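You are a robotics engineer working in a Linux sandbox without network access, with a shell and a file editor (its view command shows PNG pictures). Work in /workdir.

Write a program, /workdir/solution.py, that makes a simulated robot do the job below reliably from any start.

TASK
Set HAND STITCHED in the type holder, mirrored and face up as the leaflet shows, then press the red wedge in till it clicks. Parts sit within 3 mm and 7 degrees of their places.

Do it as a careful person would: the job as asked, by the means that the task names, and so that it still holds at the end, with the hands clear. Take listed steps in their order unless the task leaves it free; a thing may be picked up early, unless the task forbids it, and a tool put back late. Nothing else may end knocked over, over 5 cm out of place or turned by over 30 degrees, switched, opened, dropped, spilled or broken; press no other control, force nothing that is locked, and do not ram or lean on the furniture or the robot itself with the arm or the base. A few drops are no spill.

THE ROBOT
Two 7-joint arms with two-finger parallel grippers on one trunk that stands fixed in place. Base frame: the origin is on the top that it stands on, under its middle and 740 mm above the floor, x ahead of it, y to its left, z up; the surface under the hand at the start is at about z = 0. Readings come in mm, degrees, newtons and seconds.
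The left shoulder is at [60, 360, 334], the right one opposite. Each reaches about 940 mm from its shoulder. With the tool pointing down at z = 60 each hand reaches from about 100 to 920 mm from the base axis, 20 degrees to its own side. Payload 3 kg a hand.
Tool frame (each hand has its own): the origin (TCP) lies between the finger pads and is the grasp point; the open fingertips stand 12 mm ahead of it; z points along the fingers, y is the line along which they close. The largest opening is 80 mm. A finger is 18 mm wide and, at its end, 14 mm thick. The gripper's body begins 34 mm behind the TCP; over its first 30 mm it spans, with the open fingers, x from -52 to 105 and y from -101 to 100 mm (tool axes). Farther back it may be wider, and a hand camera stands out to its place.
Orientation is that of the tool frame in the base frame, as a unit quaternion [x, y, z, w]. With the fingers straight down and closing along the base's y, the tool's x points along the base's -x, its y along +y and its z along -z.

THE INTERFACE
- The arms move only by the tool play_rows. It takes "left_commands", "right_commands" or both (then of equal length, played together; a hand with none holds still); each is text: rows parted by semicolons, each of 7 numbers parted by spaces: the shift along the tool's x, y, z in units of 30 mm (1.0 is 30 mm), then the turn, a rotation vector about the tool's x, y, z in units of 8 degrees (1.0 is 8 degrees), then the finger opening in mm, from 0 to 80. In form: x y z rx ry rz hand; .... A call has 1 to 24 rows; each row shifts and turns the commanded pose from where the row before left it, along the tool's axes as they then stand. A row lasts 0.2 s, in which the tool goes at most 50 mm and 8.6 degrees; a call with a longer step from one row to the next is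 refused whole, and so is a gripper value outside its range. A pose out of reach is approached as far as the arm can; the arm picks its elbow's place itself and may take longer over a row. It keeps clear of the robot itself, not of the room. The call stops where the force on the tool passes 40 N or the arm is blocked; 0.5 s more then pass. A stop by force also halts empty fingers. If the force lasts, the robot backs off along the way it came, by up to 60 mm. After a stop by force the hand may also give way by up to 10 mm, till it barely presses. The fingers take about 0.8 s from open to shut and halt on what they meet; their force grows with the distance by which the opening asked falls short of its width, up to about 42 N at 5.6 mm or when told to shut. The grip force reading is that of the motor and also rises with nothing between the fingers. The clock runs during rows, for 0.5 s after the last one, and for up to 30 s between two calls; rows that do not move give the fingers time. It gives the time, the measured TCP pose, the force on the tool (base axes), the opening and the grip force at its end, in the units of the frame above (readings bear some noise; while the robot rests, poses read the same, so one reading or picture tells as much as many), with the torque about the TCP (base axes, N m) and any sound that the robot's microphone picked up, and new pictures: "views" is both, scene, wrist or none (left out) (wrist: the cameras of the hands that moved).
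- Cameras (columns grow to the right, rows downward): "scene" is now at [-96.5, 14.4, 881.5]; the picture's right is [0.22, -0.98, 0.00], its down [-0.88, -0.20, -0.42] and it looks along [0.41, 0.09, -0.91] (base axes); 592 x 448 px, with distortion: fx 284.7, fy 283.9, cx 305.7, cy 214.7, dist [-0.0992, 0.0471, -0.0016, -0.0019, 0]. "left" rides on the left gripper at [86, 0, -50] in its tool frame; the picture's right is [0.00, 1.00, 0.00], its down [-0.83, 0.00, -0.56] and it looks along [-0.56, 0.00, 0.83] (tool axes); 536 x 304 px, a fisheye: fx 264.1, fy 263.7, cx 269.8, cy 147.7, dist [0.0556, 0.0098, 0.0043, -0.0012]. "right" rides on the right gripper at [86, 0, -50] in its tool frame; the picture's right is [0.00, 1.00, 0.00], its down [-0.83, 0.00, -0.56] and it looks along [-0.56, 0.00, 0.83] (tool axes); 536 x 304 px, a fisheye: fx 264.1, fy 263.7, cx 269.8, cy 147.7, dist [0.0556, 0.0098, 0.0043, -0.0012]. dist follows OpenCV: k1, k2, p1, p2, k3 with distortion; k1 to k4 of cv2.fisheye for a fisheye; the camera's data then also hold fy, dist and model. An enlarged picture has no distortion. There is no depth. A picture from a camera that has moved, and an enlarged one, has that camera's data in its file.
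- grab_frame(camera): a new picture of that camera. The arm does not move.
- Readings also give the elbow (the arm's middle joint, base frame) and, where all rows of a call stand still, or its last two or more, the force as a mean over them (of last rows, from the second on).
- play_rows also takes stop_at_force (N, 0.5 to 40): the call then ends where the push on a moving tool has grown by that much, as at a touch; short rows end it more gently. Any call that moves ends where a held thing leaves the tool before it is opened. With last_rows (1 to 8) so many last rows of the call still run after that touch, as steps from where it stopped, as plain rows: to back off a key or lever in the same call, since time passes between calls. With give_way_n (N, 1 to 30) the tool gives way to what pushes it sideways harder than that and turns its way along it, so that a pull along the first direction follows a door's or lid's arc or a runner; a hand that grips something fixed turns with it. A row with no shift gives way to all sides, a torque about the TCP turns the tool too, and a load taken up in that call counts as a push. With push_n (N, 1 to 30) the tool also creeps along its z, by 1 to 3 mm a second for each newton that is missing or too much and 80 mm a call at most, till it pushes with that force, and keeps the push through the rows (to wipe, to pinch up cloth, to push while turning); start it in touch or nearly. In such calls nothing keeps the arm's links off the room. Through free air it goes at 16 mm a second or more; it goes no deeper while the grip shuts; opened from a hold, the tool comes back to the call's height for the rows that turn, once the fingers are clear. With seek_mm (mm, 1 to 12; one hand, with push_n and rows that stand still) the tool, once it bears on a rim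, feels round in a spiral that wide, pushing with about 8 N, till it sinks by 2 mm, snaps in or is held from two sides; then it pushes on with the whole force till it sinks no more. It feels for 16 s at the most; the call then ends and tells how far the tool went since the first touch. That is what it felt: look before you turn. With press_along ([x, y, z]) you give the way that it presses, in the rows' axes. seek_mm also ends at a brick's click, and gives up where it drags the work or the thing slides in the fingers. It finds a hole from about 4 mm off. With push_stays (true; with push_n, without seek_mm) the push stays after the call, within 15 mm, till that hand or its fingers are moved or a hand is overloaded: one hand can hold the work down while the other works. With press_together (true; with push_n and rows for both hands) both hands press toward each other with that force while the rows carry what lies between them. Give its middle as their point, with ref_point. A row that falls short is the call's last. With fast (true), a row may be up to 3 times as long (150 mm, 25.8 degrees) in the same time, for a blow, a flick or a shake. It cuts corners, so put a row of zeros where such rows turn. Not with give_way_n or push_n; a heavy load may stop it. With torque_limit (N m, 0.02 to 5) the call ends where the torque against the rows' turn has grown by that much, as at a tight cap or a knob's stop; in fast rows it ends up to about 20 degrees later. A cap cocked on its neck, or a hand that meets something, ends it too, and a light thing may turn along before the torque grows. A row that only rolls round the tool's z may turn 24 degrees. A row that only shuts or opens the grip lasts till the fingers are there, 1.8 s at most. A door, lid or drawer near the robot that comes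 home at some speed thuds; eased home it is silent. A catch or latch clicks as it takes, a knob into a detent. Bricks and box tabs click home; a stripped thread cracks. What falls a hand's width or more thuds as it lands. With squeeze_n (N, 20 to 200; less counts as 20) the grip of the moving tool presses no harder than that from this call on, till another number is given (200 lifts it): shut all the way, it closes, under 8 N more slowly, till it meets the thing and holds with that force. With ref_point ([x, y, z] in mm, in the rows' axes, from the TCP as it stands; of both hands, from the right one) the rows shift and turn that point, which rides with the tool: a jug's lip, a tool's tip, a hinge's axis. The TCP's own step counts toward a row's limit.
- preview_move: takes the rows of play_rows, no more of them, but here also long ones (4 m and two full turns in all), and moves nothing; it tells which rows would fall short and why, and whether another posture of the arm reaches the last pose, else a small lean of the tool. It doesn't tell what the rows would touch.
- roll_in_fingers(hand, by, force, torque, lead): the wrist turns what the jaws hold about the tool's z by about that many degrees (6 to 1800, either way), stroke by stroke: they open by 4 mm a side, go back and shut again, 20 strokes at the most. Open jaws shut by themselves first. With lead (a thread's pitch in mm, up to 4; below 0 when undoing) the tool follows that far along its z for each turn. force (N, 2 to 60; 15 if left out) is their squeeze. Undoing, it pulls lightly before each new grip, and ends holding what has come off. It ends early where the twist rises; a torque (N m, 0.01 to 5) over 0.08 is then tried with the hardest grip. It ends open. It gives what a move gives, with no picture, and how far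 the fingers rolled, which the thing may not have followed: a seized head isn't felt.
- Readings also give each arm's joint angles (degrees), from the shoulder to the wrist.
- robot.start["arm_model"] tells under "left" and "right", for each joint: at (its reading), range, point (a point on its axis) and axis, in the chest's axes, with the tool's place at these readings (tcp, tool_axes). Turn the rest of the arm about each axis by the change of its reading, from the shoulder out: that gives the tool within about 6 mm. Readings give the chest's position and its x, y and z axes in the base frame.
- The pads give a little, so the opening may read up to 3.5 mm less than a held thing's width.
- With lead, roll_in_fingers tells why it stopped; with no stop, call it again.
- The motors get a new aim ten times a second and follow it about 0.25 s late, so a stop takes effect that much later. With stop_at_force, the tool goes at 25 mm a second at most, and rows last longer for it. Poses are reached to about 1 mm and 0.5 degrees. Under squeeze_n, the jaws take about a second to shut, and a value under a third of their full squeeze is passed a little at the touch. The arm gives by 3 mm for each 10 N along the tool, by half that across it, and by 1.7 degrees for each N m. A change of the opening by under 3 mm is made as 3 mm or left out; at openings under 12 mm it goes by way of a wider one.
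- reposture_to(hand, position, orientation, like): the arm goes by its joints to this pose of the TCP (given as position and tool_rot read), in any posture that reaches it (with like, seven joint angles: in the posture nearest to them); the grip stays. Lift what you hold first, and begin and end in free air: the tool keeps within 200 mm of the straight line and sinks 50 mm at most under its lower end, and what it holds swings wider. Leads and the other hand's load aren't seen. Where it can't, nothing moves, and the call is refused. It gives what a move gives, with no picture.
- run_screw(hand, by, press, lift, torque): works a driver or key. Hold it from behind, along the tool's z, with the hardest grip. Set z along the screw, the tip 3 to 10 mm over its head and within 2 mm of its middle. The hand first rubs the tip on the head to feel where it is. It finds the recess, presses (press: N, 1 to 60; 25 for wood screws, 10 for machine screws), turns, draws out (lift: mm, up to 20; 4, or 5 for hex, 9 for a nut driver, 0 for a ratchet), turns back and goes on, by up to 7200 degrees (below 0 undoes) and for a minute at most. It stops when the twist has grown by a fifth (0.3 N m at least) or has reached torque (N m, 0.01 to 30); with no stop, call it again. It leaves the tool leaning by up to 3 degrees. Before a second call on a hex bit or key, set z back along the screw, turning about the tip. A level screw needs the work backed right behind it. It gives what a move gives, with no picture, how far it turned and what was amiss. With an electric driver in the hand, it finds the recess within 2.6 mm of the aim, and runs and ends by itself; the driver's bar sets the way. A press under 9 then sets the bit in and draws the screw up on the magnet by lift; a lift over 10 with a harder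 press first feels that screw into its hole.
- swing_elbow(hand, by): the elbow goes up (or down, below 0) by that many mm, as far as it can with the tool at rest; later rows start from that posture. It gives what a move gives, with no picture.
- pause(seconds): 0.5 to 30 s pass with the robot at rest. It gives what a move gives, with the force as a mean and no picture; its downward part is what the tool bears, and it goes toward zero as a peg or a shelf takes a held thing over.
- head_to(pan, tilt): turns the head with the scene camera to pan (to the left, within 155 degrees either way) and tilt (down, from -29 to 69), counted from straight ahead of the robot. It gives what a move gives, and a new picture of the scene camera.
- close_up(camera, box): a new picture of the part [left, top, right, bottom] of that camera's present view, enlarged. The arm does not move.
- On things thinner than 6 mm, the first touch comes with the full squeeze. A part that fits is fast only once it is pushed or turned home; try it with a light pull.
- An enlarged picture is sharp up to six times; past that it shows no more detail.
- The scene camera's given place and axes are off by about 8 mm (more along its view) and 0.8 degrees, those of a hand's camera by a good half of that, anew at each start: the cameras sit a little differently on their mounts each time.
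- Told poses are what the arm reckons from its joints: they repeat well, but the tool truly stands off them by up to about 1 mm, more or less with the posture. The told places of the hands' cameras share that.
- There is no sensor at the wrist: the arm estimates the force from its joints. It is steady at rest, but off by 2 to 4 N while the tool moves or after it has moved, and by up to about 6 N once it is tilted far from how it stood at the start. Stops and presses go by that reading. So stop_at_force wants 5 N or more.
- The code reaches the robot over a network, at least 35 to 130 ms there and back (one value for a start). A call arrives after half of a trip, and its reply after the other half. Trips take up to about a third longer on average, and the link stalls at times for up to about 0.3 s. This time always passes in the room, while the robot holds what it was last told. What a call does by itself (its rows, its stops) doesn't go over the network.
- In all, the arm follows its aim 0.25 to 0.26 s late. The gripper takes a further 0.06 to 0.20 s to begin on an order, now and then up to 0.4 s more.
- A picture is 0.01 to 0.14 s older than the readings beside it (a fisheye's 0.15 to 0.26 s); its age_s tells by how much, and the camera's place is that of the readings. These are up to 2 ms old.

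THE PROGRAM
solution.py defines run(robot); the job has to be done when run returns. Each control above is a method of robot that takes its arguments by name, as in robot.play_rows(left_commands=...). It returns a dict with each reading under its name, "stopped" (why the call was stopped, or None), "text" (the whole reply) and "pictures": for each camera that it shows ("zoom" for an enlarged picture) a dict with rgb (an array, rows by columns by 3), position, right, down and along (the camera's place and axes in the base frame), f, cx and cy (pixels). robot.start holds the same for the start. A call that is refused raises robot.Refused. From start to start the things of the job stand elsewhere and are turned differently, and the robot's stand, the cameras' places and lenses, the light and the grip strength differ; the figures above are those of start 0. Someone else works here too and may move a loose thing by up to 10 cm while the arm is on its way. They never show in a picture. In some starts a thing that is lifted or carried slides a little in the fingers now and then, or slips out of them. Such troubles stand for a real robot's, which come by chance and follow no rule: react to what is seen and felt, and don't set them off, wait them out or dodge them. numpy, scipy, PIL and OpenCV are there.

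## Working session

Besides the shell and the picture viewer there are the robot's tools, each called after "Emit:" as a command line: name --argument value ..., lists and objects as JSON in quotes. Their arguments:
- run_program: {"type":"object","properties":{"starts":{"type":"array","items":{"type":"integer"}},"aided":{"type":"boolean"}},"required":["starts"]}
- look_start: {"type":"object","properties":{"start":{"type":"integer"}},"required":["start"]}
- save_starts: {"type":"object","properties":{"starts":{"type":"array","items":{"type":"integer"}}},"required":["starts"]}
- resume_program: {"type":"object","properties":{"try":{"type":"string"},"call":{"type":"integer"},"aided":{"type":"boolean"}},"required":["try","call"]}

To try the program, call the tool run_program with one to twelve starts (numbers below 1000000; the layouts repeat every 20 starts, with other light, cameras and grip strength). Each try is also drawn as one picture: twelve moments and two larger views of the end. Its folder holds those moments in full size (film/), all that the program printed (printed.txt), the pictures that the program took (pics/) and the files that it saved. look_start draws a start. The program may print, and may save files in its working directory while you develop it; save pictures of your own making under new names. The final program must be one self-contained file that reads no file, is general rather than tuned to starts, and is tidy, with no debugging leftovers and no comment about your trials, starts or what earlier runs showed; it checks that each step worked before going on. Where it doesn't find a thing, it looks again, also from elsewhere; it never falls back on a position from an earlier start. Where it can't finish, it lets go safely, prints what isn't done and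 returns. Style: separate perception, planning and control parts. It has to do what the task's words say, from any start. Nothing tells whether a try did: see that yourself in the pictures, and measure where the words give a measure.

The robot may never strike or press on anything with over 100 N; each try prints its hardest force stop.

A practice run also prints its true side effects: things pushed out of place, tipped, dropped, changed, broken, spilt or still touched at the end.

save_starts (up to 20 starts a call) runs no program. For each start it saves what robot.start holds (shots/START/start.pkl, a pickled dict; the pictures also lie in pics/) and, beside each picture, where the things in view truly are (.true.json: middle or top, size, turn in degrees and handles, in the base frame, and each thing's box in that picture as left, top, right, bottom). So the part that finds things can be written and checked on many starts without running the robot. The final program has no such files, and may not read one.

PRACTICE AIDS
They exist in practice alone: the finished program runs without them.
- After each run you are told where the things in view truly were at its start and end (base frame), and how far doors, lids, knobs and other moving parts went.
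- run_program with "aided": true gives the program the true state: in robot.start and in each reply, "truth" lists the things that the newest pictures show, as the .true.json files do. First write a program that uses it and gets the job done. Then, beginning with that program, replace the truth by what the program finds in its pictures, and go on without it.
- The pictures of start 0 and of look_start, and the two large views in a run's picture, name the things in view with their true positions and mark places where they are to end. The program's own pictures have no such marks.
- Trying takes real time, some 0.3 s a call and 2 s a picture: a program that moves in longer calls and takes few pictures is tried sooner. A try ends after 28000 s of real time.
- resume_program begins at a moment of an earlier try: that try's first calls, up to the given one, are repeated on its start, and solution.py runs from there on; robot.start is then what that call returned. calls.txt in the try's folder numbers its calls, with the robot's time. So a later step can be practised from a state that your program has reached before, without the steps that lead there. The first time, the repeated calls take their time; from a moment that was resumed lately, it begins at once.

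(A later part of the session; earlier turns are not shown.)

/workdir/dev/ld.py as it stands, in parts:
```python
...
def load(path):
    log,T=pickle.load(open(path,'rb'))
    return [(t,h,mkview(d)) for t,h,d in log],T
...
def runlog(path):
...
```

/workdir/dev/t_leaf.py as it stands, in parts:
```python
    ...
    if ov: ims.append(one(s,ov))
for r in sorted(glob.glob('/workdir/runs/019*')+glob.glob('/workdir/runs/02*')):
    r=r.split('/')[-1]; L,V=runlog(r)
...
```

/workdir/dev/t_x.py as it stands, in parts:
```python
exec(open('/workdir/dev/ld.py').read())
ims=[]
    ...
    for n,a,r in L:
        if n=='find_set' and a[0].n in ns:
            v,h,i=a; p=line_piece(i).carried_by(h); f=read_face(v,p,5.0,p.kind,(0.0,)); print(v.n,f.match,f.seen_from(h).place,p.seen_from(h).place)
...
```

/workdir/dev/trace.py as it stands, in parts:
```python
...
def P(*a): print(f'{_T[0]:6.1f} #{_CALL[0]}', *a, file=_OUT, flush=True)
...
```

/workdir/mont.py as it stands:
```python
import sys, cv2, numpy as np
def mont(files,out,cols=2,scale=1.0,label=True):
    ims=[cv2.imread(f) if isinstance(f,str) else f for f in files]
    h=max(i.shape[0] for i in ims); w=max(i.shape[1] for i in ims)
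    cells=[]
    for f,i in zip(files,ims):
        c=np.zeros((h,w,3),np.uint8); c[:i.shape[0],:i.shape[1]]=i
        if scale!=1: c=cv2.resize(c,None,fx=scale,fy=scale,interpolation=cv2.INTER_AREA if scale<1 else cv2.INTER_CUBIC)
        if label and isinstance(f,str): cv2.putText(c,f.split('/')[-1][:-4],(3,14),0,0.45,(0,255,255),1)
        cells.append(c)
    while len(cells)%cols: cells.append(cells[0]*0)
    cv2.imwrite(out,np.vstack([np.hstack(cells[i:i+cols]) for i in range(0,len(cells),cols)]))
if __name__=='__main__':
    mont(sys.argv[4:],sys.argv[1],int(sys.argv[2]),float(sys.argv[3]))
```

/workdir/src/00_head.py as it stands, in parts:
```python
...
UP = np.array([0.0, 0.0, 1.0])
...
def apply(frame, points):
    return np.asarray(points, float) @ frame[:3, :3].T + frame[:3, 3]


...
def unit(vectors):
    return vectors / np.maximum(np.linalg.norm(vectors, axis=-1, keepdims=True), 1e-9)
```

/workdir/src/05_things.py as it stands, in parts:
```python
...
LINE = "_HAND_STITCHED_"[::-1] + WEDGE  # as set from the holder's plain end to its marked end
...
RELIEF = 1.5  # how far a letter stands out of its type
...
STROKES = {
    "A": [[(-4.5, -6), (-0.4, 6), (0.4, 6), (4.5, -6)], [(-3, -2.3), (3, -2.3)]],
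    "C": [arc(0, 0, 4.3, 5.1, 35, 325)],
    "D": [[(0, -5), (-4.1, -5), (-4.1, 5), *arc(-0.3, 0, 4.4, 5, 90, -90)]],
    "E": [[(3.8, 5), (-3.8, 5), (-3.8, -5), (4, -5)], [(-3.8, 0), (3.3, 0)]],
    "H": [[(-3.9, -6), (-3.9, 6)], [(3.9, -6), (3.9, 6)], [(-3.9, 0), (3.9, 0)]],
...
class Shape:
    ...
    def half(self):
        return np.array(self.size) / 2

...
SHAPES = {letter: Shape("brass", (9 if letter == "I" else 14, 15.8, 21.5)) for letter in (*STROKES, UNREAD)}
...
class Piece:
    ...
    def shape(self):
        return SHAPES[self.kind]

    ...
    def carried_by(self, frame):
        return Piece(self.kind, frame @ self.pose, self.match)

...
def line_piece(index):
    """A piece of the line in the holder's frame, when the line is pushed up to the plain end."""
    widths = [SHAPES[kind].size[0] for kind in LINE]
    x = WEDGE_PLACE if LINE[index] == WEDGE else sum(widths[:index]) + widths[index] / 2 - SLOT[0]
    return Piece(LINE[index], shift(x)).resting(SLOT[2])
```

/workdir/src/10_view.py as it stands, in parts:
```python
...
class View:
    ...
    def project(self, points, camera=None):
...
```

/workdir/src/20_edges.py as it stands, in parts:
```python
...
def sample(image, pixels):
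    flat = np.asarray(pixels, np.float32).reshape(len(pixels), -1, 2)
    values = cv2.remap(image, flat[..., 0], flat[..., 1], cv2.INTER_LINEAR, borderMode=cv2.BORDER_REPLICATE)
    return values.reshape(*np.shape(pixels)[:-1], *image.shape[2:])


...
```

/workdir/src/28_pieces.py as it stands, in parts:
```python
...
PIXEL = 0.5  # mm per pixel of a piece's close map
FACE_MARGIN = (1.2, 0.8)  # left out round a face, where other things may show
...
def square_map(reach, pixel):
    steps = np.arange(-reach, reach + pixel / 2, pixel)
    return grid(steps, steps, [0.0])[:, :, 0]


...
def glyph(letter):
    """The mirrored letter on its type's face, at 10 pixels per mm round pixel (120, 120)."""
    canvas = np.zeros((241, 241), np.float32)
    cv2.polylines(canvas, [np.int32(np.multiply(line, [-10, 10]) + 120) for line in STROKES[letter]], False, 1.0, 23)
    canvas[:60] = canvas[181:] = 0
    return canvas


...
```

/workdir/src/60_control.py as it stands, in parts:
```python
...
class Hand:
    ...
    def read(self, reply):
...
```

View /workdir/v.png

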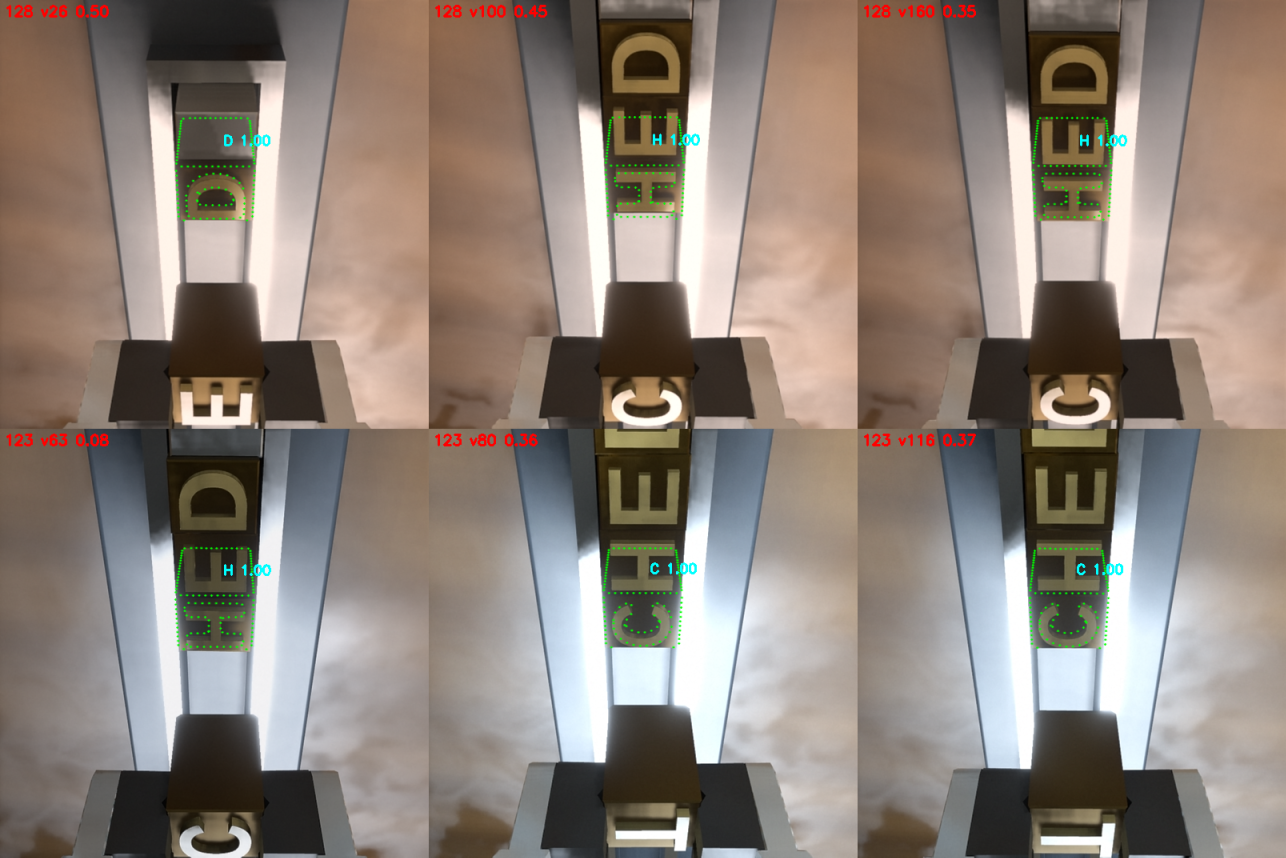

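```bash
cd /workdir && cat > dev/t_glare.py <<'E'
exec(open('/workdir/dev/ld.py').read())
import os
f='/tmp/glare.pkl'
if not os.path.exists(f):
    D=[]
    for r in sorted(glob.glob('/workdir/runs/019*')+glob.glob('/workdir/runs/022*')):
        r=r.split('/')[-1]; L,V=runlog(r)
        for n,a,res in L:
            if n=='find_set' and LINE[a[2]] in STROKES:
                v,h,i=a; p=line_piece(i).carried_by(h)
                def patch(p): return sample(v.tones,v.project(apply(p.pose,square_map(15.0,PIXEL)+UP*(p.shape.half[2]+.7*RELIEF))))
                D.append((r,v.n,p.kind,res is not None,patch(p)))
    pickle.dump(D,open(f,'wb'))
D=pickle.load(open(f,'rb')); print(len(D),sum(d[3] for d in D))
def bank(letter,order):
    loc=square_map(10.,PIXEL)[...,:2]; mask=(np.abs(loc)<SHAPES[letter].half[:2]-FACE_MARGIN).all(-1).ravel()
    val=sample(cv2.GaussianBlur(glyph(letter),(0,0),5),loc*10+120).ravel()*mask
    x,y=loc.reshape(-1,2).T/7
    B=np.array([mask*t for t in [x*0+1,x,y,y*y,x*x,x*y][:order]]).T; Q=np.linalg.qr(B)[0]
    val=val-Q@(Q.T@val); return unit(val),mask*1.,Q
def score(P,letter,order,B={}):
    if (letter,order) not in B: B[letter,order]=bank(letter,order)
    pat,mask,Q=B[letter,order]
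    s=cv2.GaussianBlur(P[...,1],(0,0),.6)[:,6:-6]; w=np.lib.stride_tricks.sliding_window_view(s-s.mean(),(41,41)).reshape(-1,41*41)
    sp=w**2@mask-((w@Q)**2).sum(1); return (w@pat/np.sqrt(sp+EPS)).max()
def hp(P,letter,sig,B={}):
    def high(a): return a-cv2.GaussianBlur(a,(0,0),sig/PIXEL)
    if (letter,sig) not in B:
        loc=square_map(10.,PIXEL)[...,:2]; mask=(np.abs(loc)<SHAPES[letter].half[:2]-FACE_MARGIN).all(-1).ravel()
        val=high(sample(cv2.GaussianBlur(glyph(letter),(0,0),5),loc*10+120)).ravel(); B[letter,sig]=unit(mask*(val-val[mask].mean())),mask*1.
    pat,mask=B[letter,sig]
    s=high(cv2.GaussianBlur(P[...,1],(0,0),.6))[:,6:-6]; w=np.lib.stride_tricks.sliding_window_view(s,(41,41)).reshape(-1,41*41)
    return (w@pat/np.sqrt(w**2@mask-(w@mask)**2/mask.sum()+EPS)).max()
D=[d for k,d in enumerate(D) if not d[3] or k%4==0]
for name,fn,arg,EPS in (('o1',score,1,.2),('o4',score,4,.2),('o6',score,6,.2),('o6',score,6,.05),('hp1.5',hp,1.5,.03),('hp2.5',hp,2.5,.05)):
    t=np.array([fn(d[4],d[2],arg) for d in D]); ok=np.array([d[3] for d in D])
    wrong=np.array([max(fn(d[4],l,arg) for l in 'ACDEHNST' if l!=d[2]) for d in D[::5]])
    print(name,EPS,'ok',np.percentile(t[ok],[0,2,10,50]),'wrong',np.percentile(wrong,[50,90,100]),'\n   failed',np.sort(t[~ok]))
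E
python dev/t_glare.py
```

```text
1041 1026
o1 0.2 ok [0.65 0.82 0.89 0.94] wrong [0.65 0.72 0.78] 
   failed [0.08 0.32 0.34 0.35 0.35 0.36 0.37 0.37 0.39 0.4  0.4  0.45 0.5  0.51 0.51]
o4 0.2 ok [0.82 0.85 0.89 0.94] wrong [0.65 0.77 0.82] 
   failed [0.61 0.73 0.73 0.74 0.75 0.75 0.76 0.76 0.77 0.78 0.79 0.81 0.81 0.81 0.83]
o6 0.2 ok [0.6  0.81 0.89 0.93] wrong [0.61 0.75 0.77] 
   failed [0.57 0.69 0.75 0.76 0.79 0.8  0.8  0.81 0.81 0.81 0.81 0.81 0.83 0.86 0.87]
o6 0.05 ok [0.6  0.82 0.9  0.94] wrong [0.61 0.76 0.77] 
   failed [0.59 0.7  0.77 0.77 0.81 0.81 0.82 0.82 0.83 0.83 0.84 0.84 0.85 0.87 0.88]
hp1.5 0.03 ok [0.69 0.77 0.83 0.9 ] wrong [0.6  0.71 0.74] 
   failed [0.53 0.7  0.71 0.72 0.73 0.73 0.73 0.74 0.74 0.76 0.76 0.77 0.77 0.79 0.82]
hp2.5 0.05 ok [0.78 0.83 0.87 0.92] wrong [0.63 0.74 0.76] 
   failed [0.52 0.67 0.69 0.69 0.71 0.71 0.71 0.71 0.77 0.77 0.77 0.78 0.78 0.82 0.84]
```

```bash
cd /workdir && ls && wc -l src/* && cat build.sh && cat src/70_job.py
```

```text
__pycache__
build.sh
dev
list.txt
m0.png
m1.png
m2.png
m3.png
mont.py
pics
runs
shots
solution.py
src
start0
tools_list.py
v.png
v1.png
v2.png
   98 src/00_head.py
  182 src/05_things.py
   80 src/10_view.py
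  108 src/20_edges.py
   29 src/22_fingers.py
  169 src/24_holder.py
  206 src/28_pieces.py
   74 src/29_fallen.py
   77 src/30_checks.py
  124 src/38_bench.py
  110 src/40_arm.py
  287 src/45_planner.py
  124 src/60_control.py
  358 src/70_job.py
 2026 total
#!/bin/sh
cd /workdir; if [ "$1" = final ]; then cat src/*.py > solution.py; else cat src/*.py dev/trace.py $@ > solution.py; fi; python -m py_compile solution.py && wc -l solution.py
# ======================================================================================
# The job
# ======================================================================================

HELD_BOX = [205, 174, 335, 304]  # the part of a hand's picture that shows the piece in the fingers
OVERVIEWS = {  # the point that a wide picture is aimed at, and the tool's yaw and lean for it
    "left": (((320, 500, 0), 0, 28), ((300, 295, 0), 0, 28), ((330, 75, 0), -40, 20)),
    "right": (((300, -185, 0), 0, 28), ((330, 35, 0), 40, 20)),
}
ENTRY_GAP = 3.0  # a piece goes into the slot this far from its neighbour, and is then slid up to it
PATIENCE = 9  # setbacks in a row, with no further piece set, after which the job is given up


class Typesetter:
    """Does the job with one hand at a time, while the other one rests."""

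    def __init__(self, robot):
        self.hands = {name: Hand(robot, name) for name in HANDS}
        self.planner = Planner({name: hand.model for name, hand in self.hands.items()})
        self.refused = robot.Refused
        self.busy = None
        self.origin = None  # the held piece as it stood before it was taken up
        self.last_seen = np.array([300.0, 0.0, 0.0])
        self.locked = False
        self.released = 0  # at how many places of the line a piece has been let go

    @property
    def bench(self):
        return self.planner.bench

    def use(self, name):
        if self.busy not in (None, name):
            self.hands[self.busy].park()
        self.busy = name
        return self.hands[name]

    def go(self, hand, goal):
        """Brings a hand to a pose over everything; long ways to or from high poses lead by its rest."""
        far = np.linalg.norm((goal - hand.aim)[:3, 3]) > 100.0
        try:
            if far and max(goal[2, 3], hand.aim[2, 3]) > 170.0 and not hand.held:
                hand.park()
                if not hand.swing_to(hand.model.aloft(goal, LOFT)):
                    raise Trouble(f"the {hand.name} arm finds no way")
            elif far:
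                hand.raise_elbow()
            opening = round(max(hand.opening, hand.gap))
            hand.travel(*self.planner.route(hand.name, hand.aim, hand.joints[6], goal, opening, hand.held))
        except Trouble:
            self.planner.failures.append((hand.name, goal))
            raise

    # ---- Looking round ----

    def calibrate(self):
        """Finds how each camera sits on its hand, where that is not known yet."""
        for hand in self.hands.values():
            hand.park()
        for name, hand in self.hands.items():
            for yaw in (0.0, 30.0, -30.0):
                if hand.mount is NOMINAL_MOUNT:
                    self.use(name).opening = 80
                    hand.travel(looking_at(np.array([300.0, 0.8 * hand.model.shoulder[1], 0.0]), yaw, 25.0, 400.0))
                    hand.mount = fit_mount([hand.look(box) for box in FINGER_BOXES])

    def overview(self, offset):
        """Wide pictures of the table from both hands."""
        views = []
        for name in HANDS:
            hand = self.use(name)
            hand.opening = 80
            hand.park()
            for point, yaw, lean in OVERVIEWS[name]:
                goal = looking_at(point + offset, yaw, lean, 400.0)
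                hand.swing_to(goal)
                hand.travel(goal)
                views.append(hand.look())
        return views

    def look_down(self, point, distance, leans=(30.0, 15.0), tried=()):
        """Brings a camera over a point; returns its hand, or None where no hand can get there."""
        choice = self.planner.view(point, distance, self.busy, leans, tried)
        if choice is None:
            return None
        hand = self.use(choice[0])
        hand.opening = 80
        self.go(hand, choice[1])
        return hand

    def inspect(self, point, metal):
        """Looks at a point from three sides, and notes the piece that is there."""
        point, views = np.array([*point[:2], (self.bench.level_at(point) or 0.0) + ROAM]), []
        for _ in range(3):
            hand = self.look_down(point, 170.0, (0.0,), [heading(view.tool) for view in views])
            if hand is None:
                return
            views.append(hand.look_at(point, 80.0))
        self.bench.loose += filter(None, [locate(views, metal, point, self.bench)])

    def search(self, point, reach, wanted=()):
        """Notes the loose pieces within reach of a point, and follows up faint signs of the wanted metals."""
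        bench, point = self.bench, np.array([*point[:2], 20.0])
        hand = self.look_down(point, 260.0)
        pieces = find_pieces(hand.look_at(point, 2 * reach + 30.0), point, reach, bench) if hand else []
        bench.loose += filter(bench.is_plain, pieces)
        for piece in sorted(pieces, key=lambda piece: -piece.match):
            metal = piece.shape.metal
            if bench.is_free(piece.place) and piece.match > (0.3 if metal in bench.missing() & {*wanted} else 0.55):
                self.inspect(piece.place, metal)

    def read_line(self):
        """Measures the holder and counts the pieces that stand in their places."""
        bench = self.bench
        hand = self.look_down(bench.holder[:3, 3], 300.0)
        if hand is None:
            raise Trouble("the holder is out of reach")
        views = [hand.look_at(apply(bench.holder, [x, 0, 25]), 160.0) for x in (-60, 60)]
        bench.holder, match = fit_holder(views, bench.holder, 8.0)
        if match < 0.35:
            raise Trouble("the holder is not where it seemed to be")
        bench.count = 0
        while bench.count < self.released:
            place = line_piece(bench.count).place
            if find_set(views[int(place[0] > 0)], bench.holder, bench.count) is None:
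                hand = self.look_down(apply(bench.holder, place), 200.0)
                if not hand or not find_set(hand.look_at(apply(bench.holder, place), 90.0), bench.holder, bench.count):
                    break
            bench.count += 1

    def survey(self):
        """Finds the holder, the trays and all pieces that are still needed."""
        for offset in np.array([(0, 0, 0), (-40, 50, 0), (40, -50, 0)], float):
            views = self.overview(offset)
            holder = spot_holder(views)
            if holder is not None:
                break
        else:
            raise Trouble("the holder is not to be seen")
        trays = spot_trays(views)
        self.planner.bench = Bench(holder, trays, clutter_heights(views, holder, trays))
        self.read_line()
        if self.bench.count < len(LINE):
            for tray in trays:
                self.search(tray[:3, 3], 95.0)
        tiles = grid(np.arange(130.0, 461.0, 110.0), np.arange(-440.0, 560.0, 110.0), [0.0]).reshape(-1, 3)
        for tile in [self.last_seen, *self.nearest_first(tiles)]:
            if self.bench.missing() and self.bench.level_at(tile) is not None:
                self.search(tile, 75.0, self.bench.missing())
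        slot = grid(np.arange(-110.0, 111.0, 22.0), [0.0], [0.0]).reshape(-1, 3)
        for point in self.nearest_first(apply(self.bench.holder, slot)):
            for metal in self.bench.missing():
                self.inspect(point, metal)

    def nearest_first(self, points):
        return sorted(points, key=lambda point: np.linalg.norm(point - self.last_seen))

    # ---- Handling ----

    def lower(self, hand, tool, lead_in, force):
        """Comes straight down to a pose from that far over it; returns how far short it was stopped."""
        if hand.model.lowest_joint(hand.joints)[0] - (hand.tool[2, 3] - tool[2, 3]) < 105.0:
            self.planner.failures.append((hand.name, tool))
            raise Trouble("the arm would come too near the table")
        path = [shift(z=height) @ tool for height in (lead_in, 6.0, 4.0, 2.5, 1.2, 0.0)]
        stopped = hand.move(*path, step=8.0, stop_at_force=force)
        return hand.tool[2, 3] - tool[2, 3] if stopped else 0.0

    def let_go(self, hand):
        """Opens the fingers and rises clear of the piece."""
        width, hand.held = hand.gap, None
        hand.grip(round(width + FINGER_ROOM))
        hand.travel(shift(z=HOVER) @ hand.aim, step=20.0)

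    def take(self, carry):
        """Takes the piece up, and returns the hand; returns None if the plan has to be made anew."""
        hand, piece = self.use(carry.hand), carry.piece
        self.last_seen, hand.opening = piece.place, opening_for(carry.pick, piece)
        grazing, backed_off = carry.pick[2, 0] < -0.1, carry.pick @ shift(z=HOVER / carry.pick[2, 2])
        self.go(hand, shift(z=HOVER) @ upright(carry.pick) if grazing else backed_off)
        found = find_again(hand.look_at(piece.place, 70.0), piece, self.bench.boxes(piece))
        if found is None:
            raise Trouble(f"{name_of(piece.kind)} is not where it was")
        pick, moved = found.pose @ inverse(piece.pose) @ carry.pick, difference(piece.pose, found.pose)
        piece.pose = found.pose
        if np.abs(moved[:3]).max() > 4.0 or np.abs(moved[3:]).max() > 10.0:
            return None
        if grazing:
            hand.travel(shift(z=HOVER) @ pick)
        if self.lower(hand, pick, 25.0, 9.0) > 2.0:
            self.planner.failures.append((hand.name, pick))
            raise Trouble(f"the fingers met something beside {name_of(piece.kind)}")
        hand.grip(0)
        if abs(hand.gap + 0.9 - width_in(in_fingers(pick, piece))) > 1.3:
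            self.planner.failures.append((hand.name, pick))
            self.let_go(hand)
            raise Trouble(f"{name_of(piece.kind)} is not square in the fingers")
        hand.held, self.origin = in_fingers(hand.tool, piece), piece
        self.bench.loose.remove(piece)
        hand.travel(shift(z=32.0) @ hand.aim, step=16.0)
        return hand

    def check_grip(self, hand, tolerance):
        """Looks at the held piece, and takes note if it has slid by more than the tolerance (mm)."""
        view = hand.look(HELD_BOX)
        found = fit_held(view, hand.held, 2.0)
        if found.match < 0.6:
            found = max(found, fit_held(view, hand.held, 5.0), key=lambda fit: fit.match)
        if found.match < 0.3:
            raise Trouble(f"{name_of(found.kind)} has shifted in the fingers")
        slide = difference(hand.held.pose, found.pose)
        if np.linalg.norm(slide[:3]) > tolerance or np.linalg.norm(slide[3:]) > 3.0 * tolerance:
            hand.held = found

    def put_down(self, hand, goal):
        """Stands the held piece at a pose on the table, feeling for the table."""
        tool = release_pose(hand.held, goal)
        self.go(hand, shift(z=32.0) @ tool)
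        self.lower(hand, shift(z=-0.5) @ tool, 20.0, 6.0)
        self.last_seen = goal.place
        self.let_go(hand)

    def insert(self, hand, carry):
        """Sets the held piece into the slot and slides it up to its neighbour."""
        bench, index = self.bench, self.bench.count
        place = line_piece(index)
        wanted = inverse(carry.put) @ bench.holder @ place.pose
        twin = min(hand.held.twins(), key=lambda twin: np.linalg.norm(difference(wanted, twin)[3:]))
        flip = inverse(twin) @ hand.held.pose

        def tool_for(x, lift):
            return bench.holder @ shift(x - place.place[0], 0, lift) @ place.pose @ flip @ inverse(hand.held.pose)

        for tolerance in (2.5, 0.0, 0.0):
            behind = place.place[0] - place.shape.half[0] - 7.0
            self.go(hand, upright(tool_for(behind, 36.0)) @ shift(-18.0))
            self.last_seen = hand.tool[:3, 3]
            self.check_grip(hand, tolerance)
            view = hand.look_at(apply(bench.holder, [behind + 10.0, 0.0, 30.0]), 90.0)
            boxes = [hand.held.carried_by(view.tool).box, *(piece.box for piece in bench.row)]
            holder, match = fit_holder([view], bench.holder, 3.0, boxes)
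            neighbour = find_set(view, holder, index - 1) if index else place
            if match < 0.3 or neighbour is None:
                raise Trouble("the holder is not where it was")
            slack = neighbour.place[0] - line_piece(index - 1).place[0] if index else 0.0
            bench.holder = holder
            if place.kind == WEDGE:
                entry, lift = place.place[0], 3.0
            else:
                entry, lift = place.place[0] + slack + ENTRY_GAP, 1.2
            if self.lower(hand, tool_for(entry, lift), 26.0, 12.0) < 2.5:
                break
            hand.travel(shift(z=30.0) @ hand.aim, step=16.0)
        else:
            raise Trouble(f"{name_of(place.kind)} does not go into the slot")
        if place.kind != WEDGE:
            hand.move(tool_for(place.place[0] + min(slack, 0.0) - 0.8, lift), step=1.0, stop_at_force=9.0)
        self.released = max(self.released, index + 1)
        self.let_go(hand)
        view = hand.look_at(apply(bench.holder, place.place), 90.0)
        if find_set(view, bench.holder, index) is None:
            raise Trouble(f"{name_of(place.kind)} is not in its place")
        bench.count += 1

    def advance(self):
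        """Makes one carry toward setting the next piece."""
        carry = self.planner.next_carry(self.busy)
        if carry is None:
            raise Trouble(f"there is no way to take {name_of(LINE[self.bench.count])}")
        hand = self.take(carry)
        if hand and carry.sets:
            self.insert(hand, carry)
        elif hand:
            goal = hand.held.carried_by(carry.put)
            goal = goal.resting(self.bench.level_at(goal.place))
            self.put_down(hand, goal)
            self.search(goal.place, 30.0)

    def set_next(self):
        """Sets the next piece of the line, in as many carries as that takes."""
        index = self.bench.count
        for _ in range(12):
            self.advance()
            if self.bench.count > index:
                return
        raise Trouble(f"{name_of(LINE[index])} cannot be brought into the line")

    def press_wedge(self):
        """Presses on the wedge's knob with shut fingers, harder and harder, until it clicks."""
        choice = self.planner.press(self.busy)
        if choice is None:
            raise Trouble("the wedge is out of reach")
        hand, over = self.use(choice[0]), choice[1]
        hand.opening, hand.heard = 0, ""
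        self.go(hand, shift(z=20.0) @ over)
        hand.grip(0)
        self.lower(hand, shift(z=-2.0) @ over, 12.0, 6.0)
        for depth in np.arange(4.0, 17.0):
            if "snap" in hand.heard or "click" in hand.heard or hand.force[2] > 32.0:
                break
            hand.move(shift(z=-depth) @ over, settle=2)
        self.locked = "snap" in hand.heard or "click" in hand.heard
        hand.travel(shift(z=HOVER) @ over, step=20.0)
        if not self.locked:
            raise Trouble("the wedge has not clicked")

    def recover(self):
        """Puts back what a hand still holds, and lifts that hand clear."""
        if self.busy:
            hand = self.hands[self.busy]
            self.last_seen = hand.tool[:3, 3]
            for _ in range(2):
                with suppress(Trouble, self.refused):
                    hand.travel(at_height(hand.aim, max(hand.aim[2, 3], 75.0)), step=20.0)
                    if hand.held:
                        self.put_down(hand, self.origin)

    def work(self):
        """Does the job, starting afresh after each setback; returns what is in the way, or None."""
        planner, problem, furthest = self.planner, None, 0
        while planner.setbacks < PATIENCE:
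            try:
                self.calibrate()
                self.survey()
                while self.bench.count < len(LINE):
                    self.set_next()
                    if self.bench.count > furthest:
                        furthest, planner.setbacks = self.bench.count, 0
                if not self.locked:
                    self.press_wedge()
                self.read_line()
                if self.bench.count < len(LINE):
                    raise Trouble(f"{name_of(LINE[self.bench.count])} is not in its place")
                return None
            except (Trouble, self.refused) as trouble:
                problem = str(trouble)
                planner.setbacks += 1
                self.recover()
        return problem

    def withdraw(self):
        for hand in self.hands.values():
            with suppress(Trouble, self.refused):
                hand.park()


def name_of(kind):
    return {SPACER: "a spacer", WEDGE: "the wedge", UNREAD: "a type"}.get(kind, f"the type {kind}")


def run(robot):
    setter = Typesetter(robot)
    problem = setter.work()
    setter.withdraw()
    if problem:
        count, state = setter.bench.count if setter.bench else 0, "locked" if setter.locked else "not locked"
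        print(f"Not done: {problem}. {count} of {len(LINE)} parts were last seen in place; the wedge is {state}.")
    else:
        print("The line is set and the wedge has clicked in.")
```

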